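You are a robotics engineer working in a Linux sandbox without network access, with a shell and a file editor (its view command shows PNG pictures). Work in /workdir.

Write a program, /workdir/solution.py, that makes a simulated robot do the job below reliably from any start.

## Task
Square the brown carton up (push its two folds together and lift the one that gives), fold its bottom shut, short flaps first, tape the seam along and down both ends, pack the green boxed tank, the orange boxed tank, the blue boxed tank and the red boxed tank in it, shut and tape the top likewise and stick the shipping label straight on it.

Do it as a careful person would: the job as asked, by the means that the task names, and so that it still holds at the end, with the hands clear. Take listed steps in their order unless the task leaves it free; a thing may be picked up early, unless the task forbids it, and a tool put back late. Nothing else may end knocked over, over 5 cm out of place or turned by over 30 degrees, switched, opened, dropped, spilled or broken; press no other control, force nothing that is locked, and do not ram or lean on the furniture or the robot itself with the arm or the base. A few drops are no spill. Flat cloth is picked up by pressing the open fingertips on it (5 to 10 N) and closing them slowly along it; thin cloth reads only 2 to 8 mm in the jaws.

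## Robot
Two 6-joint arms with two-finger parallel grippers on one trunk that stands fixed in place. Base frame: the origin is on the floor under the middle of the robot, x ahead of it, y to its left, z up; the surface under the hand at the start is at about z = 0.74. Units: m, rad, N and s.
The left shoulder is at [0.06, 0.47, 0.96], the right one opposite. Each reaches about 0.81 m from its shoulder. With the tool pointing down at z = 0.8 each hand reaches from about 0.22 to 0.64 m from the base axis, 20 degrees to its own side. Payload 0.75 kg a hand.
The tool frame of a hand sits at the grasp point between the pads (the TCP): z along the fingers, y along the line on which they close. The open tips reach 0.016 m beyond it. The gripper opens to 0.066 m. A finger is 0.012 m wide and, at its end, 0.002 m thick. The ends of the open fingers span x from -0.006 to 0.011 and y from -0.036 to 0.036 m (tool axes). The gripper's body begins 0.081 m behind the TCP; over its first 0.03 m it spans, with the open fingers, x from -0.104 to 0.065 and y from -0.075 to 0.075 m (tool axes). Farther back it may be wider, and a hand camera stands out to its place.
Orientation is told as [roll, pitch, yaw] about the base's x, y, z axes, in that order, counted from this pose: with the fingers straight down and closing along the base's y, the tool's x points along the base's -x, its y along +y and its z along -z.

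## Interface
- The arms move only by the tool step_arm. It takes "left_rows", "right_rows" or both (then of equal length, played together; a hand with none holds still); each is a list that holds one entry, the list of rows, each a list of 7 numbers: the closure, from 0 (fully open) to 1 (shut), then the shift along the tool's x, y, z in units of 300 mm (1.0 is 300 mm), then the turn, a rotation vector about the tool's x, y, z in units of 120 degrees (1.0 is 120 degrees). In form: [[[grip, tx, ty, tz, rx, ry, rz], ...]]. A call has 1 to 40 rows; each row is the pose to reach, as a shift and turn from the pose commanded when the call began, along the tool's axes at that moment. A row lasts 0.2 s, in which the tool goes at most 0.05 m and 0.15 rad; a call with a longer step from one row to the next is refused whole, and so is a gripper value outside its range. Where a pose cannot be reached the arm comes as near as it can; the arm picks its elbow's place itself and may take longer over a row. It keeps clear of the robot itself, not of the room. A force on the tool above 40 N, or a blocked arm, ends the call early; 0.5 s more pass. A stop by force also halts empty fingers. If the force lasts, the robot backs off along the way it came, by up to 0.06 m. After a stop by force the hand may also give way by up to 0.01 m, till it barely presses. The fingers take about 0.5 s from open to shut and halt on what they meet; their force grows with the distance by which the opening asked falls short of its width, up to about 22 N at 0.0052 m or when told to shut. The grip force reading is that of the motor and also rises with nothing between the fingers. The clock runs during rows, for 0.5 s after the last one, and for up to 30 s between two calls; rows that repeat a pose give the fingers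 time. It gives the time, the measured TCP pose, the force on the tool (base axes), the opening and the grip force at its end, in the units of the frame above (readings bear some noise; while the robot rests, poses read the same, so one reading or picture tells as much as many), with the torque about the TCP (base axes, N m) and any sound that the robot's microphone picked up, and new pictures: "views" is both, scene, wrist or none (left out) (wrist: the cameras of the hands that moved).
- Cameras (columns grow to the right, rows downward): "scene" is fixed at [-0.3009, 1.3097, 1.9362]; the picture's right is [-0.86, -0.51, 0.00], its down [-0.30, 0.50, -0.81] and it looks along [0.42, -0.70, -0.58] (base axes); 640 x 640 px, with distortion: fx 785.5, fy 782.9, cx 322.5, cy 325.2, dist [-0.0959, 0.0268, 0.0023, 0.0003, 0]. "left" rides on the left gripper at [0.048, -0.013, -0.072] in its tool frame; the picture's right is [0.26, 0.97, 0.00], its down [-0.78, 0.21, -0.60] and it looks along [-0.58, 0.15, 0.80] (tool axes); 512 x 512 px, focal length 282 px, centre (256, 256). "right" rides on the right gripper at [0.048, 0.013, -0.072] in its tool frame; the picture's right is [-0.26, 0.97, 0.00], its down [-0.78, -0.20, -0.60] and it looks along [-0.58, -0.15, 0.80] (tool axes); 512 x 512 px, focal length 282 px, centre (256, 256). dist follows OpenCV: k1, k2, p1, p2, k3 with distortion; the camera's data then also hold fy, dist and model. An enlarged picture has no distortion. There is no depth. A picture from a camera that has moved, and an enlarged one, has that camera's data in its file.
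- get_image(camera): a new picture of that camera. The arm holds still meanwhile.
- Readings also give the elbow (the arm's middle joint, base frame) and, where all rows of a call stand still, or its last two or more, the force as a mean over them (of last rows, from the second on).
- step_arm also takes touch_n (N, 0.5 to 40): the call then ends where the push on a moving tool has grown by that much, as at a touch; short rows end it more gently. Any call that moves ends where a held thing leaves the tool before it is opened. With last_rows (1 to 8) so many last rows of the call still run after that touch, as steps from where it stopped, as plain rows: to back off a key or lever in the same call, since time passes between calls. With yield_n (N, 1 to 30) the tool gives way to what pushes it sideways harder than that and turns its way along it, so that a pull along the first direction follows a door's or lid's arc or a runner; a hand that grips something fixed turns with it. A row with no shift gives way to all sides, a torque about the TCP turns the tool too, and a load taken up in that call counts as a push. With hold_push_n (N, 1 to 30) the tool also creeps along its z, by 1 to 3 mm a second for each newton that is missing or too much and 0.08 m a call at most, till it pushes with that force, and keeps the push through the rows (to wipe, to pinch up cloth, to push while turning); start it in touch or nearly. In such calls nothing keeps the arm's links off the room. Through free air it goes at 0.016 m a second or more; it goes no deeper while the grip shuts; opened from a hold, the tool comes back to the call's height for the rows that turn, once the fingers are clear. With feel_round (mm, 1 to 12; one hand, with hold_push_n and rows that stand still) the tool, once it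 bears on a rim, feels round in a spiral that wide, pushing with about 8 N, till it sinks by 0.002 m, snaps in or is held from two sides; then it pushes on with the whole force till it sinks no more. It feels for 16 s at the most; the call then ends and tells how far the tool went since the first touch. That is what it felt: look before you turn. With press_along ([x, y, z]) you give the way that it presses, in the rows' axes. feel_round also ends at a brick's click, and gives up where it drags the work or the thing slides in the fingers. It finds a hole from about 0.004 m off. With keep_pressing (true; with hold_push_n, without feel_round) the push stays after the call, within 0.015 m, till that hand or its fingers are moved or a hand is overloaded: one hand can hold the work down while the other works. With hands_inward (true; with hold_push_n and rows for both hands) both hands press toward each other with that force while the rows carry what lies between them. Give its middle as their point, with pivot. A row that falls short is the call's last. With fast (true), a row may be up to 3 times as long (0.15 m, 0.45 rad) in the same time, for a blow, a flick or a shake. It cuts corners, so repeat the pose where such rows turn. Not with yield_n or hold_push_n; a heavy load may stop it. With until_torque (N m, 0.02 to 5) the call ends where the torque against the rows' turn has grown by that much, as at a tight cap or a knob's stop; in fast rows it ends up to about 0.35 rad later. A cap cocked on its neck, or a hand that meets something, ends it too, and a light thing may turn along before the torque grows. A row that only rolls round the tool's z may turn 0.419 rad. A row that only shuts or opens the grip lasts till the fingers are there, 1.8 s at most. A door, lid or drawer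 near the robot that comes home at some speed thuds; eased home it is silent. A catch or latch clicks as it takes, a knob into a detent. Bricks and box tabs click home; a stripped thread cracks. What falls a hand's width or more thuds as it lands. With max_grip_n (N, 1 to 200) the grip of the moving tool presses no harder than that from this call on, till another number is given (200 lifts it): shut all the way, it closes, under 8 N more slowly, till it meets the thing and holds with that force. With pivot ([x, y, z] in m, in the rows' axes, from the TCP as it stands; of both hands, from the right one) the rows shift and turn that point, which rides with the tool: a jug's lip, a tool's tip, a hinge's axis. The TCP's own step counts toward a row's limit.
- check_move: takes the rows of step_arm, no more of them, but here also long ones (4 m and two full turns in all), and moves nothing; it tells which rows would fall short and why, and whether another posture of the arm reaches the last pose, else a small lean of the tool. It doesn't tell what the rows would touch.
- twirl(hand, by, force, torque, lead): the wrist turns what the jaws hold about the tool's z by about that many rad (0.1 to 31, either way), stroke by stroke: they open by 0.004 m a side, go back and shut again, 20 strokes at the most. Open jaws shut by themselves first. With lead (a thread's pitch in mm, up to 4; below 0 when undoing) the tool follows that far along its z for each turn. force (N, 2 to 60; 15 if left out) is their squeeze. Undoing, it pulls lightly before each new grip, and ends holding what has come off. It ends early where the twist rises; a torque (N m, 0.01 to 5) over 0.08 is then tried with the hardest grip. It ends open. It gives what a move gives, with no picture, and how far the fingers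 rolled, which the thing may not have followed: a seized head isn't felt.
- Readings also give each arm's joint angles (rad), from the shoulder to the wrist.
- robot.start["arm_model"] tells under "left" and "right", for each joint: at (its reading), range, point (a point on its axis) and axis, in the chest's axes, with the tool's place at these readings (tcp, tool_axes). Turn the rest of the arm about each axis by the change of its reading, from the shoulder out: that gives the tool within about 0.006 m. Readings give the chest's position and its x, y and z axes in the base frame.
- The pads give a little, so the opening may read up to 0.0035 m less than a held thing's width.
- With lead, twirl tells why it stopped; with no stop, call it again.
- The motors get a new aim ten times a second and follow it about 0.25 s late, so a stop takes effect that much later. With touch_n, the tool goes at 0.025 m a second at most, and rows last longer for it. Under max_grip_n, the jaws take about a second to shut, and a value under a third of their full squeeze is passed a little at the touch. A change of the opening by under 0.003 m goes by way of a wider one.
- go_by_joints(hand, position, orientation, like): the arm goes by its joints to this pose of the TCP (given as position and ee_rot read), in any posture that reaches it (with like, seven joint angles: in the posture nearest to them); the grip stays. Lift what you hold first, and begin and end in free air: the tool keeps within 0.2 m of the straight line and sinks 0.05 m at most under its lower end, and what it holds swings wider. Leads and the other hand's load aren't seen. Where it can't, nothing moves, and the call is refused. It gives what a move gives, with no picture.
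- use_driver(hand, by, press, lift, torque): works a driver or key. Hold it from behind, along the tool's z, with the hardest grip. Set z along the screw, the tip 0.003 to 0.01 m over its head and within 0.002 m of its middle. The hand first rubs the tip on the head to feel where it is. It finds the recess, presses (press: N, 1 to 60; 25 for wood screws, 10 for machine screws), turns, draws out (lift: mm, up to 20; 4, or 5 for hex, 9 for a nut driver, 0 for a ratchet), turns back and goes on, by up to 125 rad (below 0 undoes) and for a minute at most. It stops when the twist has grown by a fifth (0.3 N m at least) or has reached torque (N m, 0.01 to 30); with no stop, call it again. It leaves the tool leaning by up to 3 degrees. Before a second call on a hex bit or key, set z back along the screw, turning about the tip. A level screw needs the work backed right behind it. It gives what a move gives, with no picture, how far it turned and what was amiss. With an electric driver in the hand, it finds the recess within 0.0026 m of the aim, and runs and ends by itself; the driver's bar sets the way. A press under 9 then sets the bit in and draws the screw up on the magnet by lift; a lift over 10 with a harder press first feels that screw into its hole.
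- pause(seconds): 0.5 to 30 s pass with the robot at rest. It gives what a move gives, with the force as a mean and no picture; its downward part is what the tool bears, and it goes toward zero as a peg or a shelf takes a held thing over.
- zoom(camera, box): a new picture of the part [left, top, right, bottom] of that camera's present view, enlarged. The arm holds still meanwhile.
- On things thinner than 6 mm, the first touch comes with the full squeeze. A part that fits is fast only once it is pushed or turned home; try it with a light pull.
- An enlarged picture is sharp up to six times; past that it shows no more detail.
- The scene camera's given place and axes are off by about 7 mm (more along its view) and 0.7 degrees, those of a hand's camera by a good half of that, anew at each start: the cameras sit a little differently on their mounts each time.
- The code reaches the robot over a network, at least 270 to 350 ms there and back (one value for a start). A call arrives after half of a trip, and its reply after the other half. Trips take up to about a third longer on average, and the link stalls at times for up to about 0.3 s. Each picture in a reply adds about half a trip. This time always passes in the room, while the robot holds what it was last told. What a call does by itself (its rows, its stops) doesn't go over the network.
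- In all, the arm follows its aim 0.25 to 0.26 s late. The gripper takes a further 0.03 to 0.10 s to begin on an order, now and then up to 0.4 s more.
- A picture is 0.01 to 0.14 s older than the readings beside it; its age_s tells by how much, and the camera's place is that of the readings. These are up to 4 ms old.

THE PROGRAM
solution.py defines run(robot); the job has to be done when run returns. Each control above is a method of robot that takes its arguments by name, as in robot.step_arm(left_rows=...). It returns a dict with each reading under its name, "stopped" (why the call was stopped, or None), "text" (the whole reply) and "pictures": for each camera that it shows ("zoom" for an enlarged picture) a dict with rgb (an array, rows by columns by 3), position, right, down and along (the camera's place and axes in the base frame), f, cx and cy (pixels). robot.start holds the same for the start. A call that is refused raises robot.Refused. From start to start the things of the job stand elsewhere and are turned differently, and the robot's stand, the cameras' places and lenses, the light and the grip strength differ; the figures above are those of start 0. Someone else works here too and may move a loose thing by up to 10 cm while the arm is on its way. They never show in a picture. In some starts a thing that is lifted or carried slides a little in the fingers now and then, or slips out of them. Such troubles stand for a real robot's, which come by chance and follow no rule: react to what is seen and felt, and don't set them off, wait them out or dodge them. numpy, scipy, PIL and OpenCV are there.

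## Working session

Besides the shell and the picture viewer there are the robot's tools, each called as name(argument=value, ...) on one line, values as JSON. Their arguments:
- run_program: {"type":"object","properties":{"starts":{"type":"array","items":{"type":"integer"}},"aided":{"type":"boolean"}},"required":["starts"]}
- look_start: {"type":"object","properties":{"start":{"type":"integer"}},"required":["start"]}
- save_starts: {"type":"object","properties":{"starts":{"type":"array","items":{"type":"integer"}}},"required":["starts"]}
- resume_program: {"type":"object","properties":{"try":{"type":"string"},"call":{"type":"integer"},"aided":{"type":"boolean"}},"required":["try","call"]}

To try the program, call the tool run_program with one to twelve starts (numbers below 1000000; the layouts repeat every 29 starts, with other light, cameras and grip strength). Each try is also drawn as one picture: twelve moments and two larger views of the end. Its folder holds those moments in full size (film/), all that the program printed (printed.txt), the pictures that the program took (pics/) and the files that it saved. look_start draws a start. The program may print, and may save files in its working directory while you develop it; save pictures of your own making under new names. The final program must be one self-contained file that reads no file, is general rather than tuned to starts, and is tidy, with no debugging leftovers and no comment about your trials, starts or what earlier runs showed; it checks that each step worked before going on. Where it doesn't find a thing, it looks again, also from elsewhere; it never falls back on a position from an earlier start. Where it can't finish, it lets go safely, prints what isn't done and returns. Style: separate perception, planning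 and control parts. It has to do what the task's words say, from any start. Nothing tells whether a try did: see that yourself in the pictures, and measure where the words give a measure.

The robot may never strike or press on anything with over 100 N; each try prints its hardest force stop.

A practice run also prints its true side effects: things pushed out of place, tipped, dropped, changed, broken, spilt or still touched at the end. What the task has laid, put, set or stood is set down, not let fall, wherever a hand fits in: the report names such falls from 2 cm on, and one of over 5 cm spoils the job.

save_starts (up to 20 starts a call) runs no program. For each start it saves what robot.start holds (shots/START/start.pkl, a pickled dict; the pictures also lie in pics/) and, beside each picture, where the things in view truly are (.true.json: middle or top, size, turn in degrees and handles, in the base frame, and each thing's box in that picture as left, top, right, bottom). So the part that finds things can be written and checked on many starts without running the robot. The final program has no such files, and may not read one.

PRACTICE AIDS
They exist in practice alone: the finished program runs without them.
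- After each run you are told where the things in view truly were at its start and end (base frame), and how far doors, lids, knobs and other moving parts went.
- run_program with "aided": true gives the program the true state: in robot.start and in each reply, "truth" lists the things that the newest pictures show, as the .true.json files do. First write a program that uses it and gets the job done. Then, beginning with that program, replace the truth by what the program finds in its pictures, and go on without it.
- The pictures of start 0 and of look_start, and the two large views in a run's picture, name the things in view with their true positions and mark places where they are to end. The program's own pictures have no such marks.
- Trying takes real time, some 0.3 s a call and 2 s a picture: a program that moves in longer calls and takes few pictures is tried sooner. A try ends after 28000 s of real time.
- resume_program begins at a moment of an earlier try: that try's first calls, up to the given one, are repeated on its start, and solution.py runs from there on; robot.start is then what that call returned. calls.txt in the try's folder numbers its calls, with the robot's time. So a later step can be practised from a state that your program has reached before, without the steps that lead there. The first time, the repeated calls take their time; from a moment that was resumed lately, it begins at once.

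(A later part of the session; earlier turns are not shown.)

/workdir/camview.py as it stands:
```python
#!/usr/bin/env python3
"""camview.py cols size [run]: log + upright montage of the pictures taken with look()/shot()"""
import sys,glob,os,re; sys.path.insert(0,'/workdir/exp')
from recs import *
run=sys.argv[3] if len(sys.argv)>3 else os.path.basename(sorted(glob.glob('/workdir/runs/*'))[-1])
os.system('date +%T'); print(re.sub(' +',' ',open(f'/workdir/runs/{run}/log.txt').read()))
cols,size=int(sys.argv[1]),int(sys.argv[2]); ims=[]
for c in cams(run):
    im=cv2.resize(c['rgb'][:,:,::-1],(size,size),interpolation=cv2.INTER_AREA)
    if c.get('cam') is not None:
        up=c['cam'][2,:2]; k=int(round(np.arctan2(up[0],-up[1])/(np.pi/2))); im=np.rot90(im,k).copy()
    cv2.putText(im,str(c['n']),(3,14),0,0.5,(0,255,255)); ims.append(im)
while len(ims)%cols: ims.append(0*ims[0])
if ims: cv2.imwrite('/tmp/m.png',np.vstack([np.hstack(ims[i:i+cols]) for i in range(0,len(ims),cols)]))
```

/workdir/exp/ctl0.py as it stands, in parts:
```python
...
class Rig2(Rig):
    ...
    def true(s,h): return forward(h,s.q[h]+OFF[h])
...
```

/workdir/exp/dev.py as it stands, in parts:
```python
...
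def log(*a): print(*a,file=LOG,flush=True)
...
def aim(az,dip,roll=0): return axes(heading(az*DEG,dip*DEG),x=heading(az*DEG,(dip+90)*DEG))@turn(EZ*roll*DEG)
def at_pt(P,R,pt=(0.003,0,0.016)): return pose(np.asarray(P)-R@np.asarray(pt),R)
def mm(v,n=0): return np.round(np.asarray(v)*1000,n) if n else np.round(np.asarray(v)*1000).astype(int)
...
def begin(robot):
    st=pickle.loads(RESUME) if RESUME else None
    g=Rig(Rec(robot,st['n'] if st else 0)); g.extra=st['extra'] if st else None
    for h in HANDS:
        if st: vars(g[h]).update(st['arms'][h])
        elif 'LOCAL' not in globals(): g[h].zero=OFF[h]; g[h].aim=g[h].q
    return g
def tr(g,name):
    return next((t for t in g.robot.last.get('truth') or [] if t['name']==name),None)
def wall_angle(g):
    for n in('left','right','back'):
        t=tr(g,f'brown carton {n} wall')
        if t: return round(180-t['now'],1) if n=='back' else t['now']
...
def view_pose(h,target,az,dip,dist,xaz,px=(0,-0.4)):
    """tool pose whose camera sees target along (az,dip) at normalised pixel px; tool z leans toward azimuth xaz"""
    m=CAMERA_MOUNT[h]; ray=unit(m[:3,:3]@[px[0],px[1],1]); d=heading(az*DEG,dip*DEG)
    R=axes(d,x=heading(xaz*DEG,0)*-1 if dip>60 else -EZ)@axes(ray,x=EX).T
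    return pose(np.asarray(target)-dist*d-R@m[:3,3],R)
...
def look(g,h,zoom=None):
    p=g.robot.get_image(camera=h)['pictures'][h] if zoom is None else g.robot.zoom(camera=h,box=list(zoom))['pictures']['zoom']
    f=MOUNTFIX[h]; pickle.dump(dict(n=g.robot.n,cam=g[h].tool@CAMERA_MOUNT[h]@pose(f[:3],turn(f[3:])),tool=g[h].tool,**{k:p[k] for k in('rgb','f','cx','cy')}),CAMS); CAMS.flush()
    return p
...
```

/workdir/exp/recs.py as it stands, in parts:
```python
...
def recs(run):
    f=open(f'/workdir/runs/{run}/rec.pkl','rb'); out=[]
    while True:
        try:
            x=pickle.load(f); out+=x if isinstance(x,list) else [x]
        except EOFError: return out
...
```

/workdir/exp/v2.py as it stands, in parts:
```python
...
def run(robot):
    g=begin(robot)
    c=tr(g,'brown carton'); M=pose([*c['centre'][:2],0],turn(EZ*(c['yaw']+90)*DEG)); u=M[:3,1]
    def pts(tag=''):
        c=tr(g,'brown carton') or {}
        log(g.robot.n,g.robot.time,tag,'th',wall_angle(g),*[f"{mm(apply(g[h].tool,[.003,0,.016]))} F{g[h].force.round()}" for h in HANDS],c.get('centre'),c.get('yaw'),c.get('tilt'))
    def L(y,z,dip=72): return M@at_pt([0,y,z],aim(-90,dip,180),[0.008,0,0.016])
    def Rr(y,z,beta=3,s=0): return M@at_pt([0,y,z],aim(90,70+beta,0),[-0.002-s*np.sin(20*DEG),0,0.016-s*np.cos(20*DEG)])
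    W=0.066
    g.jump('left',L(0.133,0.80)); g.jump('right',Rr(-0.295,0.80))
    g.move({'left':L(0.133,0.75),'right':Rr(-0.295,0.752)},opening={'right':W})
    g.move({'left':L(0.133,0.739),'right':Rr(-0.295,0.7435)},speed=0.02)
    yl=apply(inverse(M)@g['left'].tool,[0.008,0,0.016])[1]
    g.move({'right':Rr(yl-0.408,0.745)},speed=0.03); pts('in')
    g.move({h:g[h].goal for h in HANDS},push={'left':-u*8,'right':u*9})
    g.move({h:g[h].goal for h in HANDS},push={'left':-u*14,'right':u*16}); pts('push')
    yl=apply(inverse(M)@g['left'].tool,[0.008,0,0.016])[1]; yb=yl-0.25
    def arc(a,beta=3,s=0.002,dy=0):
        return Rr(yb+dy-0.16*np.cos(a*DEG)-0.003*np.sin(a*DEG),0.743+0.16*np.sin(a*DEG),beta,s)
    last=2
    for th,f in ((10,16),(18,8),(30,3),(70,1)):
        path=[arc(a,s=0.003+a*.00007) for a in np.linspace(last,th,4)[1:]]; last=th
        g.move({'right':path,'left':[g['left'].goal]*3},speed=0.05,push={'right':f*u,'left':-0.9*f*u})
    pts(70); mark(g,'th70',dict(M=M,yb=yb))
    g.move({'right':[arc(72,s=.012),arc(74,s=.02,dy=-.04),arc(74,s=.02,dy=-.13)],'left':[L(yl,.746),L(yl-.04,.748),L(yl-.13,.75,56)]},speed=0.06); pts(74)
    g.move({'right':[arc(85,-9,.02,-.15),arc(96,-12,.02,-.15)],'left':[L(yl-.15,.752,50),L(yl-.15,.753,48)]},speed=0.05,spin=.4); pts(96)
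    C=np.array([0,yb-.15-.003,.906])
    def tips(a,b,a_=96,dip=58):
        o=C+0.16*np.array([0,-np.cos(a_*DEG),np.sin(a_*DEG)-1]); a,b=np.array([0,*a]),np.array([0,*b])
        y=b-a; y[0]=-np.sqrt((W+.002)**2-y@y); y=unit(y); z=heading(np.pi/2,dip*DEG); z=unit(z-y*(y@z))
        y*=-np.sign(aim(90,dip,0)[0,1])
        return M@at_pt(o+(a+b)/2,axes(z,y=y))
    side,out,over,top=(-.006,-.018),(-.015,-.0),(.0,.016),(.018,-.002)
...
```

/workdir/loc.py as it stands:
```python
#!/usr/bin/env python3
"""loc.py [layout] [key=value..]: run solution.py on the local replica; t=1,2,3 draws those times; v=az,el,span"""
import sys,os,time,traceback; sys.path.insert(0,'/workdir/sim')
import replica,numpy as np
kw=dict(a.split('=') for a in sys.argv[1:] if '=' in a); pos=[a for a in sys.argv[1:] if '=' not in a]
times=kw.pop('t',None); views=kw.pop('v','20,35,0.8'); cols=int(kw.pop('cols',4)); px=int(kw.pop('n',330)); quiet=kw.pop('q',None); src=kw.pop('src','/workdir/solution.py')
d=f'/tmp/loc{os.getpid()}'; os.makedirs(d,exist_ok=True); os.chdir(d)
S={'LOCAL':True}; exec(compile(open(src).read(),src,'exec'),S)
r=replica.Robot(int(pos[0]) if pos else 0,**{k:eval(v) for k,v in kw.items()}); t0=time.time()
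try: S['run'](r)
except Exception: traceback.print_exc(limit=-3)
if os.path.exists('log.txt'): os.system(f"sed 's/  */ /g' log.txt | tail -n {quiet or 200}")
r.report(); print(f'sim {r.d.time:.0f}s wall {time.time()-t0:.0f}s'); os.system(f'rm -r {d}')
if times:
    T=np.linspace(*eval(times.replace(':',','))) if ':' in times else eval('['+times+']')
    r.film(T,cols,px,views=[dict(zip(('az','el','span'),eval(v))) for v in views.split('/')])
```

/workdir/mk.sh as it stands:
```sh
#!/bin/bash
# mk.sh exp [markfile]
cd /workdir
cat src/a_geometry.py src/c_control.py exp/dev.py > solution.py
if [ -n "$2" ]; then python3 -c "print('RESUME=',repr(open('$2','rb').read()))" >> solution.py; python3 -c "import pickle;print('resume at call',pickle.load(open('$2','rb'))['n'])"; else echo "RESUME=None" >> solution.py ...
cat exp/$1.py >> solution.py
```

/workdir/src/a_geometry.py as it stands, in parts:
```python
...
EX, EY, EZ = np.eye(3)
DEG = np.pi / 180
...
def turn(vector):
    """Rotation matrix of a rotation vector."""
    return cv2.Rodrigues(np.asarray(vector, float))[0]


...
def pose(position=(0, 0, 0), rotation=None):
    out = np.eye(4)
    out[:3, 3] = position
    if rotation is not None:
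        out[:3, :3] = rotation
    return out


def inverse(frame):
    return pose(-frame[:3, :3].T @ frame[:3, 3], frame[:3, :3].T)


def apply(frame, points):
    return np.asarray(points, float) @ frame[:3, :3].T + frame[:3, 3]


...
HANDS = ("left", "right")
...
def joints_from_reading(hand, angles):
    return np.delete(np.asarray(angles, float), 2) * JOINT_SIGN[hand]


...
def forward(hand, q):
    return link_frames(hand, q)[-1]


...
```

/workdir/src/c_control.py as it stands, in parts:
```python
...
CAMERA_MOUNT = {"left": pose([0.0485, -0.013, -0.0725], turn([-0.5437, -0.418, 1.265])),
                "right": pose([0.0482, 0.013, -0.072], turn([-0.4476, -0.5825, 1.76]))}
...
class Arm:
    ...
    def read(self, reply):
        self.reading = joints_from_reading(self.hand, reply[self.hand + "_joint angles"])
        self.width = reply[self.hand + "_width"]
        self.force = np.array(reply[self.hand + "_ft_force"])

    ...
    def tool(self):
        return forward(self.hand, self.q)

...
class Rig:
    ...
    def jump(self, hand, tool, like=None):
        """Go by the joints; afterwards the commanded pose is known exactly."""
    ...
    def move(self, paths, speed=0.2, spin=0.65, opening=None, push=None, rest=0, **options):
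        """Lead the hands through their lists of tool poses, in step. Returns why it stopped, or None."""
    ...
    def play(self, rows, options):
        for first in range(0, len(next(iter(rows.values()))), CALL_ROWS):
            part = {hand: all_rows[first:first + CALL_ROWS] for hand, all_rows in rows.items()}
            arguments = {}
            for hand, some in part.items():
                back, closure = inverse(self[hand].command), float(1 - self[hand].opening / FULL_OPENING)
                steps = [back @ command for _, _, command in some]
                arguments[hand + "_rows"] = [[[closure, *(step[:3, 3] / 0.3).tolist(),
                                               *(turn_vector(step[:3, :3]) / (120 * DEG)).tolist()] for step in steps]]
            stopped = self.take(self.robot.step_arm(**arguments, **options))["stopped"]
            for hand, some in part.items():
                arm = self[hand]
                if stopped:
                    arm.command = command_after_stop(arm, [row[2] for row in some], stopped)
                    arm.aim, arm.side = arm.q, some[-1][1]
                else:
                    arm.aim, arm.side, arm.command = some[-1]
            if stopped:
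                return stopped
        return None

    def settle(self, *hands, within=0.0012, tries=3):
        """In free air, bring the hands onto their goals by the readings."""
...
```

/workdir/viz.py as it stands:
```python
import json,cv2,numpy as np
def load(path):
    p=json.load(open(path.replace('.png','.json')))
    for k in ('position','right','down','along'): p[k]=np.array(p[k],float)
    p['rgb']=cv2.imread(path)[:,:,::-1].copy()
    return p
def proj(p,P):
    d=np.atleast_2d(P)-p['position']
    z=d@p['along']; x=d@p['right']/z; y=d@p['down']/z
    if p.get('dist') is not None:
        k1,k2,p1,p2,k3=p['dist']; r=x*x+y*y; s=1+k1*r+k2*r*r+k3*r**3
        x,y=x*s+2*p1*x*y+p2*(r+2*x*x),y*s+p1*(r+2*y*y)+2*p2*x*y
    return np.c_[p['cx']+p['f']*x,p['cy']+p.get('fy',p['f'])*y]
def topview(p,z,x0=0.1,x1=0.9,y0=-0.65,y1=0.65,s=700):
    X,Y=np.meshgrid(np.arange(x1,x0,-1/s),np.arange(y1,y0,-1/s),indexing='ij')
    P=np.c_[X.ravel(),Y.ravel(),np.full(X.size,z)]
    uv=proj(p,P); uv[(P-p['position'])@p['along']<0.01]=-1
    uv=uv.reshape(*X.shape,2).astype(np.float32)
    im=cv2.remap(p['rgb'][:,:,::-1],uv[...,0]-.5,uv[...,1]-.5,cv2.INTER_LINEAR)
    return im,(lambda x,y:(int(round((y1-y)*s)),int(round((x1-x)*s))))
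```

```bash
cd /workdir && ./camview.py 3 420 | cut -c1-170
```

```text
23:48:46
5 9.0 in th 2.0 [440 210 743] F[-7. 6. 14.] [ 442 -217 742] F[-7. -8. 4.] [0.442, 0.075, 0.742] -90.0 0
7 11.1 push th 2.0 [440 209 741] F[-4. 22. 13.] [ 443 -216 742] F[ -2. -24. 5.] [0.443, 0.075, 0.742] -91.0 0
 STOP 11 stopped in row 11 (right hand): the arm was blocked (hand on something outside); the commanded pose is now the
11 18.8 70 th 2.0 [454 230 742] F[-2. 1. 3.] [ 482 -176 882] F[4. 1. 1.] [0.465, 0.102, 0.784] -87.0 20
MARK th70 11
 STOP 12 stopped in row 18 (left hand): the force on the tool passed its limit at 40 N (the readings are from after the
12 23.5 74 th 2.3 [472 138 744] F[ 0. 1. -0.] [ 461 -264 887] F[-3. -2. -0.] [0.47, 0.008, 0.787] -92.0 20
 STOP 13 stopped in row 8 (left hand): the force on the tool passed its limit at 44 N (the readings are from after the 
13 25.8 96 th 2.3 [473 129 744] F[-1. 0. 3.] [ 470 -271 890] F[-4. -3. -1.] [0.472, 0.001, 0.788] -91.0 21
14 32.5 press th 70.3 [477 136 744] F[0. 4. 2.] [ 446 -172 904] F[ 6. 2. -1.] [0.476, 0.0, 0.745] -91.0 2
 [476 0 745] y-91.0 t2|Bb 0.0|backw 109.7|Fb 0.1|Ft 1.2|Lb 0.0|Lt -0.5|leftw 70.3|Rb 0.1|rightw 70.3|shipping label [ 555 -450 815] y-90.0 t0
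MARK press 15
16 36.8 left off th 25.4 [441 283 926] F[ 5. -2. -0.] [ 443 -157 913] F[-5. -3. -1.] [0.462, -0.022, 0.742] -89.0 0
17 39.8 over th 25.4 [440 283 926] F[ 5. -0. -1.] [443 -51 860] F[-5. -4. 1.] [0.462, -0.022, 0.742] -89.0 0
 [462 -22 742] y-89.0 t0|Bb 0.0|Bt 0.0|backw 154.6|Fb 0.6|Ft 1.0|Lb 0.0|Lt -0.5|leftw 25.4|Rb 0.0|shipping label [ 555 -450 815] y-90.0 t0
MARK over 18
19 43.5 back th 25.4 [439 283 926] F[ 4. -1. -1.] [ 443 -172 914] F[ 6. 3. -1.] [0.462, -0.022, 0.742] -89.0 0
21 47.0 rest th 25.4 [439 284 926] F[ 3. -1. -1.] [ 443 -205 976] F[-0. 0. -3.] [0.462, -0.022, 0.742] -89.0 0
22 52.8 rest th 25.4 [439 284 926] F[ 3. -1. -1.] [ 443 -205 976] F[-0. 0. -3.] [0.462, -0.022, 0.742] -89.0 0
23 68.6 rest th 25.4 [439 284 926] F[ 3. -1. -1.] [ 443 -205 976] F[-0. 0. -3.] [0.462, -0.022, 0.742] -89.0 0
 [462 -22 742] y-89.0 t0|Bb 0.0|Bt 0.0|backw 154.6|Lb 0.0|Lt -0.5|leftw 25.4|Rb 0.0|red tape gun [ 458 -324 769] y0.0 t0|shipping label [ 555 -450 815] y-90.0 t0
MARK rest 24
```

View /tmp/m.png

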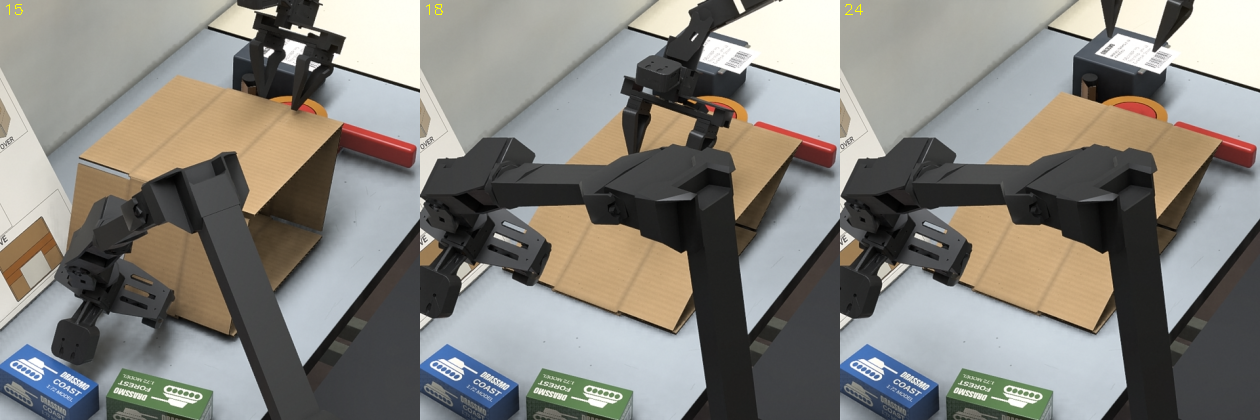

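```bash
cd /workdir && cat > /tmp/pop.py <<'E'
import sys; sys.path.insert(0,'/workdir/exp')
from recs import *
OFF={'left':np.array([0.0185,-0.0075,0.009,-0.022,0.0215,0.013]),'right':np.array([-0.0135,-0.003,0.004,0.02,0.019,0.025])}
for run in sys.argv[1:]:
    print(run); k=0
    try: R=recs(run+'_start0')
    except Exception as e: print(e); continue
    for r in R:
        T={t['name']:t for t in r.get('truth') or []}
        if 'brown carton' not in T or 'left_joint angles' not in r: continue
        c=T['brown carton']; th=T.get('brown carton left wall',{}).get('now')
        o=[]
        for h in HANDS:
            F=forward(h,joints_from_reading(h,r[h+'_joint angles'])+OFF[h]); p=apply(F,[.003,0,.016])
            o.append(f"{np.round(p[1:]*1000,1)} d{np.degrees(np.arcsin(-F[2,2])):.0f} F{np.round(r[h+'_ft_force'][1:])}")
        if p[2]<.8 and k<9 and p[2]>.7 and (p[2]<.75 or k): k+=1; print(' ',r['n'],*o,'y',c['centre'][1],'t',c['tilt'],'th',th,(r['stopped'] or '')[30:62])
E
python3 /tmp/pop.py 009 010 011 012 013 014 015 | sed 's/  */ /g'
```

```text
009Traceback (most recent call last):
  File "/tmp/pop.py", line 16, in <module>
    if p[2]<.8 and k<9 and p[2]>.7 and (p[2]<.75 or k): k+=1; print(' ',r['n'],*o,'y',c['centre'][1],'t',c['tilt'],'th',th,(r['stopped'] or '')[30:62])
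                                                                        ~^^^^^
KeyError: 'n'
```

```bash
cd /workdir && sed -i "s/r\['n'\]/r.get('n')/" /tmp/pop.py; python3 /tmp/pop.py 009 010 011 012 013 014 015 | sed 's/  */ /g'; python3 - <<'E'
import json
for t in json.load(open('/workdir/shots/0/pics/000_scene.true.json')) if isinstance(json.load(open('/workdir/shots/0/pics/000_scene.true.json')),list) else json.load(open('/workdir/shots/0/pics/000_scene.true.json'))['things']:
    if t['name'] in('brown carton left wall','brown carton back wall','brown carton','brown carton front bottom flap','brown carton left bottom flap'): print(t)
E
```

```text
009
 None [205.1 744. ] d60 F[ 7. 17.] [-222.1 743.6] d72 F[ 1. 10.] y 0.071 t 0 th 2.0 
 None [204.6 743.8] d60 F[12. 21.] [-220.6 742. ] d72 F[-5. 11.] y 0.071 t 0 th 2.0 
 None [203.9 743.7] d60 F[15. 23.] [-220.6 741.8] d72 F[-10. 15.] y 0.071 t 0 th 2.0 
 None [203.3 743.7] d60 F[18. 25.] [-220.6 742.1] d72 F[-12. 15.] y 0.071 t 0 th 2.0 
 None [202.5 744.2] d60 F[15. 20.] [-221.2 751.5] d68 F[-3. -4.] y 0.07 t 1 th 2.1 
010
011
012
013
014
 4 [176.7 751.9] d72 F[ 4. 15.] [-196.9 748.1] d76 F[-3. 15.] y 0.07 t 0 th 2.0 
 5 [173.4 750.2] d73 F[16. 20.] [-194.8 748.1] d77 F[-18. 23.] y 0.07 t 0 th 2.0 
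 6 [162.7 751. ] d72 F[20. 15.] [-187. 748.3] d76 F[-23. 15.] y 0.066 t 0 th 2.0 
 7 [162.1 751. ] d72 F[20. 15.] [-186.6 759.1] d77 F[-17. -4.] y 0.066 t 1 th 2.0 
 8 [162.3 750.9] d72 F[20. 12.] [-187. 748.] d77 F[-21. 12.] y 0.066 t 0 th 2.0 
 9 [163.1 751.5] d72 F[4. 3.] [-187. 748.5] d77 F[-1. 3.] y 0.066 t 0 th 2.0 the arm was blocked (hand on so
 10 [188. 750.3] d73 F[13. 8.] [-160.2 770.9] d75 F[-24. -4.] y 0.091 t 3 th 2.0 
 11 [189. 750.3] d73 F[15. 10.] [-159.6 754.9] d75 F[-27. 3.] y 0.092 t 1 th 2.0 
 12 [167.4 752.3] d72 F[-3. -3.] [-184.7 752.5] d75 F[ 3. -4.] y 0.07 t 0 th 2.0 
015
 4 [210.3 742.2] d72 F[ 7. 14.] [-226.1 746.9] d73 F[1. 8.] y 0.07 t 0 th 2.0 
 5 [210.3 742.2] d72 F[ 7. 14.] [-216.1 742.4] d73 F[-6. 0.] y 0.076 t 0 th 2.0 
 6 [209.9 742.3] d72 F[3. 5.] [-216.3 742.4] d73 F[0. 1.] y 0.076 t 0 th 2.0 the arm was blocked (hand on so
 7 [211.9 741.9] d72 F[2. 0.] [-214.3 761.5] d73 F[-0. 1.] y 0.077 t 1 th 5.3 the arm was blocked (hand on so
 8 [212.6 741.8] d73 F[11. -1.] [-206.5 789.8] d73 F[-11. -2.] y 0.078 t 1 th 16.3 
{'name': 'brown carton', 'centre': [0.44, 0.07, 0.742], 'size': [0.25, 0.101, 0.004], 'yaw': -90.0, 'tilt': 0, 'foot_top_z': [0.74, 0.743], 'box': [278, 378, 353, 420]}
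{'name': 'brown carton front bottom flap', 'centre': [0.349, 0.07, 0.742], 'handles': [[0.316, 0.111, 0.742]], 'moves': 'turns', 'axis': [0.0, 1.0, 0.0], 'pivot': [0.389, 0.07, 0.742], 'now': 0.0, 'shut_open': [90.0, 0.0], 'box': [317, 374, 396, 432]}
{'name': 'brown carton left bottom flap', 'centre': [0.353, 0.115, 0.748], 'handles': [[0.32, 0.089, 0.749]], 'moves': 'turns', 'axis': [0.0, -1.0, 0.03], 'pivot': [0.393, 0.115, 0.748], 'now': 0.0, 'shut_open': [90.0, 0.0], 'box': [316, 378, 379, 430]}
{'name': 'brown carton back wall', 'centre': [0.44, -0.09, 0.751], 'moves': 'turns', 'axis': [-1.0, 0.0, 0.0], 'pivot': [0.44, -0.215, 0.749], 'now': 178.0, 'shut_open': [90.0, 0.0], 'box': [315, 318, 374, 379]}
{'name': 'brown carton left wall', 'centre': [0.44, 0.115, 0.748], 'moves': 'turns', 'axis': [-1.0, 0.0, 0.0], 'pivot': [0.44, 0.035, 0.749], 'now': 2.0, 'shut_open': [90.0, 0.0], 'box': [280, 364, 350, 418]}
```

```bash
cd /workdir && cat > exp/pop1.py <<'E'
def run(robot):
    g=begin(robot)
    c=tr(g,'brown carton'); M=pose([*c['centre'][:2],0],turn(EZ*(c['yaw']+90)*DEG)); u=M[:3,1]
    S={'left':1,'right':-1}; roll={'left':180,'right':180}
    corner=lambda h:[0.008 if roll[h] else -0.002,0,0.016]
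    def T(h,y,z,dip): return M@at_pt([0,y,z],aim(-90*S[h],dip,roll[h]),corner(h))
    def at(h): return apply(inverse(M)@g[h].tool,corner(h))
    def st(): 
        c=tr(g,'brown carton') or {}; return f"{wall_angle(g)}(F{g['left'].force[1]:.0f},{g['right'].force[1]:.0f})"
    g.jump('left',T('left',0.135,0.80,70)); g.jump('right',T('right',-0.295,0.80,70))
    g.move({'left':T('left',0.135,0.755,70),'right':T('right',-0.295,0.755,70)})
    g.move({'left':T('left',0.135,0.740,70),'right':T('right',-0.295,0.740,70)},speed=.02)
    z0={h:at(h)[2]-.01*np.cos(70*DEG) for h in HANDS}; log('table',z0,[g[h].force for h in HANDS])
    for dl,dr,hr in ((72,82,.004),(66,82,.004),(60,82,.004),(66,68,.0055),(72,68,.0086),(66,68,.0086),(66,68,.0105),(60,68,.0086)):
        yc=apply(inverse(M),tr(g,'brown carton')['centre'])[1]; zl=z0['left']+.01*np.cos(dl*DEG); zr=z0['right']+hr
        yl=yc+0.127
        g.move({'left':T('left',yl+.002,zl+.004,dl),'right':T('right',yc-0.292,zr,dr)}); g.settle('left','right',within=.0007)
        g.move({'left':T('left',yl,zl-.003,dl)},speed=.02); yl=at('left')[1]
        g.move({'right':T('right',yl-.411,zr,dr)},speed=.02); out=[f'dl {dl} dr {dr} hr {hr} was {wall_angle(g)}']
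        g.move({h:g[h].goal for h in HANDS},push={'left':-u*7,'right':u*8}); out+=[mm([at(h)[2]-z0[h] for h in HANDS],1),mm(at('left')[1]-at('right')[1],1)]
        g.move({'right':T('right',yl-.411,zr+.012,dr)},speed=.02); out.append(st())
        for f in (14,20,26,31):
            if wall_angle(g)>3.5: break
            if g.move({h:g[h].goal for h in HANDS},push={'left':-u*f*.9,'right':u*f}): break
            out.append(st())
        out+=[mm([at(h)[2]-z0[h] for h in HANDS],1)]
        g.move({'right':T('right',yl-.411,zr,dr)},speed=.03)
        g.move({h:g[h].goal for h in HANDS},push={'left':-u*0,'right':u*0}); log(g.robot.n,*out)
        g.move({'left':T('left',yl+.004,zl+.004,dl),'right':T('right',yl-.418,zr+.002,dr)})
        for h in HANDS: g[h].trim=np.zeros(6)
    log(wall_angle(g))
E
./mk.sh pop1 && ./loc.py 0 | cut -c1-170
```

```text
table {'left': np.float64(0.738882061208367), 'right': np.float64(0.7542354247600764)} [array([-8.9, 4.3, 11.5]), array([-16.8, -4.4, 25.4])]
18 dl 72 dr 82 hr 0.004 was 1.9 [4.1 7.4] 376.7 1.9(F11,-0) 1.9(F8,-0) 1.9(F9,-0) 1.9(F9,-0) 1.9(F10,-0) [ 8.2 31.7]
33 dl 66 dr 82 hr 0.004 was 1.9 [5.2 3.4] 384.4 1.9(F9,-0) 1.9(F9,-0) 1.9(F8,-0) 1.9(F8,-0) 1.9(F7,-0) [13.2 21.7]
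48 dl 60 dr 82 hr 0.004 was 1.9 [8.3 2.9] 389.4 1.9(F11,-0) 1.9(F11,-0) 1.9(F10,-0) 1.9(F9,-0) 1.9(F9,-0) [16.4 18.6]
63 dl 66 dr 68 hr 0.0055 was 1.9 [7.3 7.3] 390.2 1.9(F14,1) 1.9(F13,0) 1.9(F12,1) 1.9(F11,1) 1.9(F10,1) [18.2 12.4]
 STOP 66 the force on the tool passed its limit
 STOP 67 the force on the tool passed its limit
 STOP 69 the force on the tool passed its limit
 STOP 72 the force on the tool passed its limit
74 dl 72 dr 68 hr 0.0086 was 1.9 [7.1 7.9] 405.8 1.9(F12,-0) 1.9(F45,-1) [10.7 20.5]
 STOP 75 the force on the tool passed its limit
 STOP 77 the force on the tool passed its limit
 STOP 78 the force on the tool passed its limit
 STOP 83 the force on the tool passed its limit
85 dl 66 dr 68 hr 0.0086 was 1.9 [ 4.6 10. ] 390.8 1.9(F25,-2) 1.9(F34,-2) [ 8.5 18.3]
 STOP 86 the force on the tool passed its limit
 STOP 87 the force on the tool passed its limit
 STOP 88 the force on the tool passed its limit
 STOP 97 the force on the tool passed its limit
97 dl 66 dr 68 hr 0.0105 was 1.9 [ 7.9 10.6] 354.2 1.9(F18,-2) 1.9(F17,-2) 1.9(F12,-2) 1.9(F12,-1) 1.9(F13,-1) [26.1 27.2]
 STOP 98 the force on the tool passed its limit
 STOP 99 the force on the tool passed its limit
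 STOP 100 the force on the tool passed its limit
 STOP 109 the force on the tool passed its limit
109 dl 60 dr 68 hr 0.0086 was 1.8 [12.4 10.9] 371.9 1.9(F28,-1) 1.9(F26,-2) 1.9(F20,-3) 1.9(F13,-3) 1.9(F13,-3) [30. 28.1]
 STOP 110 the force on the tool passed its limit
1.7
CONTACTS left.finger0~table@6.3-90.7 left.finger1~table@6.3-104.9 carton~gun.roll@18.0-76.3 feeder~gun.roller@19.0-20.0 feeder~gun.plate2@20.1-81.2 feeder~gun.roll@26.2-8
MOVED carton 350 gun 334 label 164
sim 139s wall 18s
```

run_program(starts=[0], aided=true)

```text
start 0: the program ran to its end; ended at 148 s after 113 calls; force stops 0; side effects: none; picture: runs/025_start0/film.png
truly, at the start (base frame, m): brown carton middle [0.44, 0.07, 0.742], turned -90.0 degrees; boxed tank middle [0.35, 0.275, 0.761], turned 3.0 degrees; brown carton inside top [0.395, 0.07, 0.823], turned -90.0 degrees; boxed tank middle [0.32, 0.394, 0.761], turned 75.0 degrees; boxed tank middle [0.482, 0.33, 0.761], turned 173.0 degrees; boxed tank middle [0.459, 0.461, 0.761], turned 29.0 degrees; shipping label middle [0.555, -0.45, 0.815], turned -90.0 degrees; brown carton back bottom flap middle [0.349, -0.09, 0.751], turned to 0.0 degrees (shut 90.0, open 0.0); brown carton front bottom flap middle [0.349, 0.07, 0.742], turned to 0.0 degrees (shut 90.0, open 0.0); brown carton left bottom flap middle [0.353, 0.115, 0.748], turned to 0.0 degrees (shut 90.0, open 0.0); brown carton back wall middle [0.44, -0.09, 0.751], turned to 178.0 degrees (shut 90.0, open 0.0); brown carton left wall middle [0.44, 0.115, 0.748], turned to 2.0 degrees (shut 90.0, open 0.0); brown carton back top flap middle [0.531, -0.09, 0.751], turned to 0.0 degrees (shut 90.0, open 0.0); brown carton front top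 flap middle [0.531, 0.07, 0.742], turned to 0.0 degrees (shut 90.0, open 0.0); brown carton left top flap middle [0.527, 0.115, 0.748], turned to 0.0 degrees (shut 90.0, open 0.0); spray mask middle [0.375, 0.62, 0.754], turned -89.0 degrees
truly, at the end (base frame, m): brown carton middle [0.404, -0.102, 0.743], turned -75.0 degrees; boxed tank middle [0.35, 0.275, 0.761], turned 3.0 degrees; brown carton inside top [0.362, -0.114, 0.825], turned -75.0 degrees; boxed tank middle [0.32, 0.394, 0.761], turned 75.0 degrees; boxed tank middle [0.482, 0.33, 0.761], turned 173.0 degrees; boxed tank middle [0.459, 0.461, 0.761], turned 29.0 degrees; shipping label middle [0.557, -0.455, 0.815], turned -88.0 degrees; brown carton back wall middle [0.446, -0.256, 0.751], turned to 178.0 degrees (shut 90.0, open 0.0); brown carton back bottom flap middle [0.358, -0.28, 0.751], turned to 0.3 degrees (shut 90.0, open 0.0); red tape gun middle [0.442, -0.485, 0.769], turned 70.0 degrees; brown carton left top flap middle [0.477, -0.035, 0.75], turned to 0.3 degrees (shut 90.0, open 0.0); brown carton back top flap middle [0.535, -0.232, 0.751], turned to 0.1 degrees (shut 90.0, open 0.0); brown carton left wall middle [0.393, -0.058, 0.75], turned to 2.0 degrees (shut 90.0, open 0.0); label feeder middle [0.583, -0.454, 0.777], turned -88.0 degrees; brown carton front top flap middle [0.493, -0.078, 0.743], turned to 0.0 degrees (shut 90.0, open 0.0); brown carton left bottom flap middle [0.308, -0.081, 0.75], turned to 0.3 degrees (shut 90.0, open 0.0)
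truly, parts that move: brown carton back bottom flap turns from 90 (shut) to 0 (open) degrees: 0 at the start, 0 to 0.3 on the way, 0.3 at the end; brown carton front bottom flap turns from 90 (shut) to 0 (open) degrees: 0 at the start, 0 to 0.1 on the way, 0.1 at the end; brown carton left bottom flap turns from 90 (shut) to 0 (open) degrees: 0 at the start, 0 to 0.4 on the way, 0.3 at the end; brown carton back wall turns from 90 (shut) to 0 (open) degrees: 178 at the start, 178 to 178 on the way, 178 at the end; brown carton left wall turns from 90 (shut) to 0 (open) degrees: 2 at the start, 2 to 2.1 on the way, 2 at the end; brown carton back top flap turns from 90 (shut) to 0 (open) degrees: 0 at the start, 0 to 0.1 on the way, 0.1 at the end; brown carton front top flap turns from 90 (shut) to 0 (open) degrees: 0 at the start, 0 to 0.2 on the way, 0 at the end; brown carton left top flap turns from 90 (shut) to 0 (open) degrees: 0 at the start, 0 to 0.3 on the way, 0.3 at the end
```

```bash
cd /workdir && ./camview.py 3 420 | cut -c1-170
```

```text
23:58:36
table {'left': np.float64(0.7408672018697229), 'right': np.float64(0.7438826155753401)} [array([-12. , 7.3, 15.7]), array([-5.1, 0.7, 11.4])]
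 STOP 14 stopped in row 1 (right hand): the arm was blocked (hand on something outside); the commanded pose is now the 
16 dl 72 dr 82 hr 0.004 was 2.0 [5.5 5. ] 416.0 2.0(F14,-13) 2.0(F20,-19) [ 6.4 14.6]
 STOP 28 stopped in row 1 (right hand): the arm was blocked (hand on something outside); the commanded pose is now the 
30 dl 66 dr 82 hr 0.004 was 2.0 [6. 2.1] 416.2 2.0(F13,-10) 2.0(F18,-16) 2.0(F25,-23) [ 9.2 13.8]
 STOP 42 stopped in row 1 (right hand): the arm was blocked (hand on something outside); the commanded pose is now the 
44 dl 60 dr 82 hr 0.004 was 2.0 [ 6.7 -1.8] 417.1 2.0(F10,-11) 2.0(F16,-15) 2.0(F22,-22) [10.3 5.9]
 STOP 56 stopped in row 1 (right hand): the arm was blocked (hand on something outside); the commanded pose is now the 
58 dl 66 dr 68 hr 0.0055 was 2.0 [6.1 4.6] 414.9 2.0(F10,-8) 2.0(F15,-16) 2.0(F23,-22) [ 6.9 15.7]
 STOP 61 stopped in row 1 (right hand): the arm was blocked (hand on something outside); the commanded pose is now the 
 STOP 63 stopped in row 7 (right hand): the arm was blocked (hand on something outside); the commanded pose is now the 
 STOP 71 stopped in row 2 (right hand): the arm was blocked (hand on something outside); the commanded pose is now the 
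71 dl 72 dr 68 hr 0.0086 was 2.0 [ 8.7 15.2] 372.5 2.0(F0,16) 2.0(F2,11) 2.0(F0,6) 2.0(F2,-2) 2.0(F2,-0) [16.4 26.7]
 STOP 72 stopped in row 3 (right hand): the arm was blocked (hand on something outside); the commanded pose is now the 
 STOP 74 stopped in row 1 (right hand): the arm was blocked (hand on something outside); the commanded pose is now the 
 STOP 76 stopped in row 6 (right hand): the arm was blocked (hand on something outside); the commanded pose is now the 
 STOP 84 stopped in row 2 (right hand): the arm was blocked (hand on something outside); the commanded pose is now the 
84 dl 66 dr 68 hr 0.0086 was 2.0 [ 9.4 16.6] 370.1 2.0(F3,15) 2.0(F4,10) 2.0(F4,3) 2.0(F1,-1) 2.0(F1,-2) [16. 33.6]
 STOP 85 stopped in row 2 (right hand): the arm was blocked (hand on something outside); the commanded pose is now the 
 STOP 87 stopped in row 1 (right hand): the arm was blocked (hand on something outside); the commanded pose is now the 
 STOP 89 stopped in row 7 (right hand): the arm was blocked (hand on something outside); the commanded pose is now the 
97 dl 66 dr 68 hr 0.0105 was 2.0 [ 9.2 17.7] 371.1 2.0(F3,12) 2.0(F-0,5) 2.0(F0,0) 2.0(F0,-1) 2.0(F1,-0) [17.3 34.2]
112 dl 60 dr 68 hr 0.0086 was 2.0 [7.8 9.9] 412.3 2.0(F3,-0) 2.0(F4,0) 2.0(F4,0) 2.0(F3,0) 2.0(F2,-1) [14. 28.9]
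2.0
```

```bash
cd /workdir && cat exp/fitcal.py; ls runs/01[0-3]_start0/pics | head -60 | tr '\n' ' '; cat exp/shape.py | head -20
```

```text
import sys,glob,pickle,os
sys.path.insert(0,'/workdir')
exec(open('/workdir/src/a_geometry.py').read())
from viz import load
np.set_printoptions(precision=4,suppress=True,linewidth=200)
CAMERA_MOUNT = {"left": pose([0.0485, -0.013, -0.0725], turn([-0.5437, -0.418, 1.265])),
                "right": pose([0.0482, 0.013, -0.072], turn([-0.4476, -0.5825, 1.76]))}
t=0.003
def plates(F,wall=2*DEG):
    # F: x along the long wall (to the right fold), y along tube, z up ; origin inner face of front wall
    c=[np.array([-.125,0,0]),np.array([.125,0,0])]; d=0.16*np.array([np.cos(wall),0,np.sin(wall)])
    c+= [c[1]+d,c[0]+d]; out=[]
    for i in range(4):
        a,b=c[i],c[(i+1)%4]; u=unit(b-a); n=np.cross(u,EY); R=np.c_[u,EY,n]; L=np.linalg.norm(b-a); h=0.0505 if i%2==0 else 0.047
        m=(a+b)/2-n*t/2
        out.append((F@pose(m,R),np.array([L/2,h,t/2])))
        for s in (1,-1): out.append((F@pose(m+s*EY*(h+0.04),R),np.array([L/2-0.003,0.04,t/2])))
    return out
def proj(C,P,f=282.5):
    d=(P-C[:3,3])@C[:3,:3]; return 256+f*d[:,:2]/d[:,2:],d[:,2]
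SG=np.array([[a,b,c] for a in(-1,1) for b in(-1,1) for c in(-1,1)])
def hit(pl,o,D):
    h=np.zeros(len(D),bool)
    for T,half in pl:
        lo=(o-T[:3,3])@T[:3,:3]; ld=D@T[:3,:3]; ld[np.abs(ld)<1e-9]=1e-9
        a,b=(-half-lo)/ld,(half-lo)/ld
        h|=np.minimum(a,b).max(1)<np.maximum(a,b).min(1)
    return h
def outline(pl,C):
    P=[];U=[]
    for T,half in pl:
        o=(C[:3,3]-T[:3,3])@T[:3,:3]
        for k in (0,1):
            i,j=[m for m in range(3) if m!=k]
            for si in(-1,1):
                for sj in(-1,1):
                    if (si*o[i]>half[i])==(sj*o[j]>half[j]): continue
                    s=np.arange(-half[k]+0.006,half[k]-0.005,0.006); p=np.zeros((len(s),3)); p[:,k]=s;p[:,i]=si*half[i];p[:,j]=sj*half[j]
                    n=np.cross(np.eye(3)[k],p-o); n/=np.linalg.norm(n,axis=1)[:,None]; n*=np.sign(n[:,i]*si+n[:,j]*sj)[:,None]
                    P.append(apply(T,p));U.append(n@T[:3,:3].T)
    P=np.vstack(P);U=np.vstack(U)
    k=~hit(pl,C[:3,3],P+0.0003*U-C[:3,3])&~hit(pl,C[:3,3],P+0.008*U-C[:3,3])
    return P[k],U[k]
def fit(pic,pl,C0,show=None):
    im=cv2.GaussianBlur(pic['rgb'].astype(np.float32),(0,0),0.8)
    C=C0.copy()
    for rng in (40,20,8,4,3):
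        P,U=outline(pl,C); uv,z=proj(C,P); k=(z>0.03)&(uv.min(1)>2)&(uv.max(1)<510); P,U,uv=P[k],U[k],uv[k]
        n=(U@C[:3,:3])[:,:2]; n/=np.linalg.norm(n,axis=1)[:,None]
        s=np.arange(-rng-3,rng+3.1,0.5); g=(uv[:,None]+s[None,:,None]*n[:,None]-0.5).astype(np.float32)
        c=cv2.remap(im,g[...,0],g[...,1],cv2.INTER_LINEAR)
        y=(c[...,0]-c[...,2])/(c[...,0]+c[...,2]+10); v=c.sum(2)
        a,b=slice(0,-12),slice(12,None)
        ok=(y[:,a]>0.13)&(y[:,b]<0.03)&(v[:,b]>330)&(v[:,a]>250)
        sc=np.where(ok,(c[...,0]-c[...,2])[:,5:-7]-(c[...,0]-c[...,2])[:,7:-5],0); j=sc.argmax(1); k=sc.max(1)>8
        tgt=(uv+s[6:-6][j][:,None]*n)[k];P,n=P[k],n[k]
        def res(x): return np.r_[((proj(C0@pose(x[:3],turn(x[3:])),P)[0]-tgt)*n).sum(1),x[:3]/0.03,x[3:]/0.1]
        r=least_squares(res,np.zeros(6),loss='soft_l1',f_scale=rng/8); C=C0@pose(r.x[:3],turn(r.x[3:]))
    if show is not None:
        o=pic['rgb'][:,:,::-1].copy()
        for u in proj(C,outline(pl,C)[0])[0]: cv2.circle(o,(int(u[0]),int(u[1])),1,(0,0,255),-1)
        show.append(o)
    return C,np.sqrt(np.mean(r.fun[:-6]**2)),(P,n,tgt),np.sqrt(np.diag(np.linalg.inv(r.jac.T@r.jac)))
if __name__=='__main__':
  for run in sys.argv[1:]:
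    R=[r for r in pickle.load(open(run+'/rec.pkl','rb'))]
    c=[t_ for t_ in R[0]['truth'] if t_['name']=='brown carton'][0]
    pl=plates(pose(np.r_[c['centre'][:2],0.7433],turn(EZ*c['yaw']*DEG)))
    files={h:sorted(glob.glob(run+f'/pics/*_{h}.png'))[1:] for h in HANDS}
    data=[];show=[]
    for a,b in zip(R,R[1:]):
        if b['tag']=='look' and b['pics'][0] in HANDS:
            h=b['pics'][0]; pic=load(files[h].pop(0))
            C0=pose(pic['position'],Rotation.from_matrix(np.c_[pic['right'],pic['down'],pic['along']]).as_matrix())
            C,e,obs,sd=fit(pic,pl,C0,show)
            M=inverse(CAMERA_MOUNT[h]); q=joints_from_reading(h,a[h+'_joint angles']); Rz=turn(EZ*q[0])
            print(h,q,'dp',1000*Rz.T@((C@M)[:3,3]-(C0@M)[:3,3]),'dr',Rz.T@turn_vector(C[:3,:3]@C0[:3,:3].T)/DEG,round(e,2),len(obs[0]),round(sd[:3].max()*1000,1))
            data.append(dict(h=h,q=q,C0=C0,C=C,obs=obs,cmd=a['cmd'][h],e=e))
    pickle.dump(data,open(run+'/cal.pkl','wb'))
    cv2.imwrite('/tmp/m.png',np.hstack([show[1],show[7],show[-3]]))
runs/010_start0/pics: 000_left.json 000_left.png 000_right.json 000_right.png 000_scene.json 000_scene.png 019_left.json 019_left.png 020_zoom.json 020_zoom.png 021_right.json 021_right.png 022_zoom.json 022_zoom.png 031_zoom.json 031_zoom.png  runs/011_start0/pics: 000_left.json 000_left.png 000_right.json 000_right.png 000_scene.json 000_scene.png  runs/012_start0/pics: 000_left.json 000_left.png 000_right.json 000_right.png 000_scene.json 000_scene.png 020_zoom.json 020_zoom.png  runs/013_start0/pics: 000_left.json 000_left.png 000_right.json 000_right.png 000_scene.json 000_scene.png 016_left.json 016_left.png 021_zoom.json 021_zoom.png 025_zoom.json 025_zoom.png 028_zoom.json 028_zoom.png 032_zoom.json 032_zoom.png def plan(sc):
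    P=np.array([0.40,0.0,1.0]); v=unit(P-sc['position'])
    z=unit(-np.cross(v,EZ)); best=None
    for a in np.arange(-90,90,5)*DEG:
        zz=turn(v*a)@z
        for s1 in(1,-1):
          for s2 in (1,-1):
            Ts=[pose(P+0.05*zz,R) for R in (axes(zz,x=s1*v),axes(zz,y=s2*v))]
            m=min(min(joint_room(postures('right',T)[0][0]),postures('right',T)[1]*10) for T in Ts)-abs(a)*.2
            if best is None or m>best[0]: best=(m,Ts)
    return best
def run(robot):
    g=Rig(robot)
    sc=robot.start['pictures']['scene']
    g.joints('left',pose([0.0,0.78,1.05],turn(EZ*1.6)@TOOL_DOWN))
    for T in plan(sc)[1]:
        g.joints('right',T,postures('right',T)[0][0])
        for gr in (0,1):
            g.move({'right':T},grip={'right':gr},hold=3)
            g.zoomat('scene',sc,T[:3,3]-0.08*T[:3,2],0.32)
```

```bash
cd /workdir && python3 - <<'E'
s=open('src/c_control.py').read()
s=s.replace("""                    arm.aim, arm.side = arm.q, some[-1][1]
""","""                    arm.aim, arm.side, arm.push = arm.q, some[-1][1], np.zeros(3)
""")
open('src/c_control.py','w').write(s)
s=open('exp/v2.py').read()
a=s.index("    g.jump('left',L(0.133"); b=s.index("    pts(70); mark")
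s=s[:a]+'''    th0=25.4; yb=-0.125
    Cw=apply(M,[-.05,yb-.16*np.cos(th0*DEG),.743+.16*np.sin(th0*DEG)])
    def zoom_on(h,P,half=45):
        d=apply(inverse(g[h].tool@CAMERA_MOUNT[h]),P); c=np.clip(256+282*d[:2]/d[2],half,512-half).astype(int).tolist(); look(g,h,[c[0]-half,c[1]-half,c[0]+half,c[1]+half])
    g.jump('right',view_pose('right',Cw,90,88,.125,90),like=g['right'].aim); zoom_on('right',Cw)
    g.jump('right',view_pose('right',Cw,70,25,.135,90),like=g['right'].aim); zoom_on('right',Cw)
    Aw=apply(M,[-.05,.125,.743])
    g.jump('left',view_pose('left',Aw,-90,85,.15,-90)); zoom_on('left',Aw)
    g.jump('left',L(0.15,0.84))
    def arc(a,beta=3,s=0.002,dy=0):
        return Rr(yb+dy-0.163*np.cos(a*DEG)-0.003*np.sin(a*DEG),0.743+0.161*np.sin(a*DEG),beta,s)
    g.jump('right',arc(th0,s=.015,dy=-.025),like=g['right'].aim)
    g.move({'left':L(0.135,0.755)}); g.move({'left':L(0.135,0.740)},speed=0.02)
    yl=apply(inverse(M)@g['left'].tool,[0.008,0,0.016])[1]; yb=yl-0.253
    g.move({'right':arc(th0,s=.015)},speed=.03); pts('in')
    g.move({'right':[arc(a,s=.015) for a in np.linspace(th0,70,8)]},speed=0.05,push={'right':3*u}); g['right'].push=0*u
'''+s[b:]
s=s.replace("arc(72,s=.012)","arc(72,s=.015)")
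open('exp/v3.py','w').write(s)
E
./mk.sh v3 runs/024_start0/mark_rest.pkl; cat dry.py | head -50
```

```text
resume at call 24
"""kinematic dry run of solution.py"""
import sys,pickle,os,numpy as np
os.makedirs('/tmp/dry',exist_ok=True); os.chdir('/tmp/dry')
S={}; exec(compile(open('/workdir/solution.py').read(),'solution.py','exec'),S); globals().update({k:v for k,v in S.items() if not k.startswith('__')})
class Robot:
    class Refused(Exception): pass
    def __init__(s):
        s.start=pickle.load(open('/workdir/shots/0/start.pkl','rb')); s.t=0
        import json; s.start['truth']=json.load(open('/workdir/shots/0/pics/000_scene.true.json'))['things']+[dict(name='red tape gun',centre=[.459,-.316,.769],yaw=2,tilt=0,handles=[[.366,-.337,.769]])]
        s.q={h:joints_from_reading(h,s.start[h+'_joint angles']) for h in HANDS}; s.c={h:forward(h,s.q[h]) for h in HANDS}
        if RESUME:
            A=pickle.loads(RESUME)['arms']; s.c={h:A[h]['command'] for h in HANDS}; s.q={h:A[h]['reading'] for h in HANDS}
    def rep(s):
        r=dict(s.start); r['time']=round(s.t,1); r['pictures']=dict(r['pictures'],zoom=r['pictures']['scene'])
        for h in HANDS:
            q=s.q[h]+np.array([0,.018,.009,0,0,0]); T=forward(h,q); r[h+'_position']=T[:3,3].tolist(); r[h+'_ee_rot']=rotation_to_reading(T[:3,:3]); r[h+'_joint angles']=joints_to_reading(h,q)
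        return r
    def set(s,h,T,near,jump=9):
        q,sp=nearest_posture(h,T,near)
        if sp<0 or joint_room(q)<0 or np.abs(q-s.q[h]).max()>jump: print('BAD t',round(s.t,1),h,q.round(2),round(sp,3),np.abs(q-s.q[h]).max().round(2))
        s.q[h]=q; s.c[h]=T
    def go_by_joints(s,hand,position,orientation,like=None):
        s.set(hand,pose(position,rotation_from_reading(orientation)),s.q[hand] if like is None else joints_from_reading(hand,like)); s.t+=2.5; return s.rep()
    def step_arm(s,**k):
        for h in HANDS:
            if h+'_rows' in k:
                c=s.c[h]; rows=k[h+'_rows'][0]
                for r in rows:
                    T=c@pose(np.array(r[1:4])*.3,turn(np.array(r[4:])*120*DEG)); d,a=apart(T,s.c[h])
                    if d>0.05 or a>0.15: raise s.Refused('step')
                    s.set(h,T,s.q[h],0.5)
        s.t+=0.8+0.2*len(rows); return s.rep()
    def get_image(s,**k): return s.rep()
    zoom=pause=get_image
r=Robot(); run(r); print('dry ok',r.t)
```

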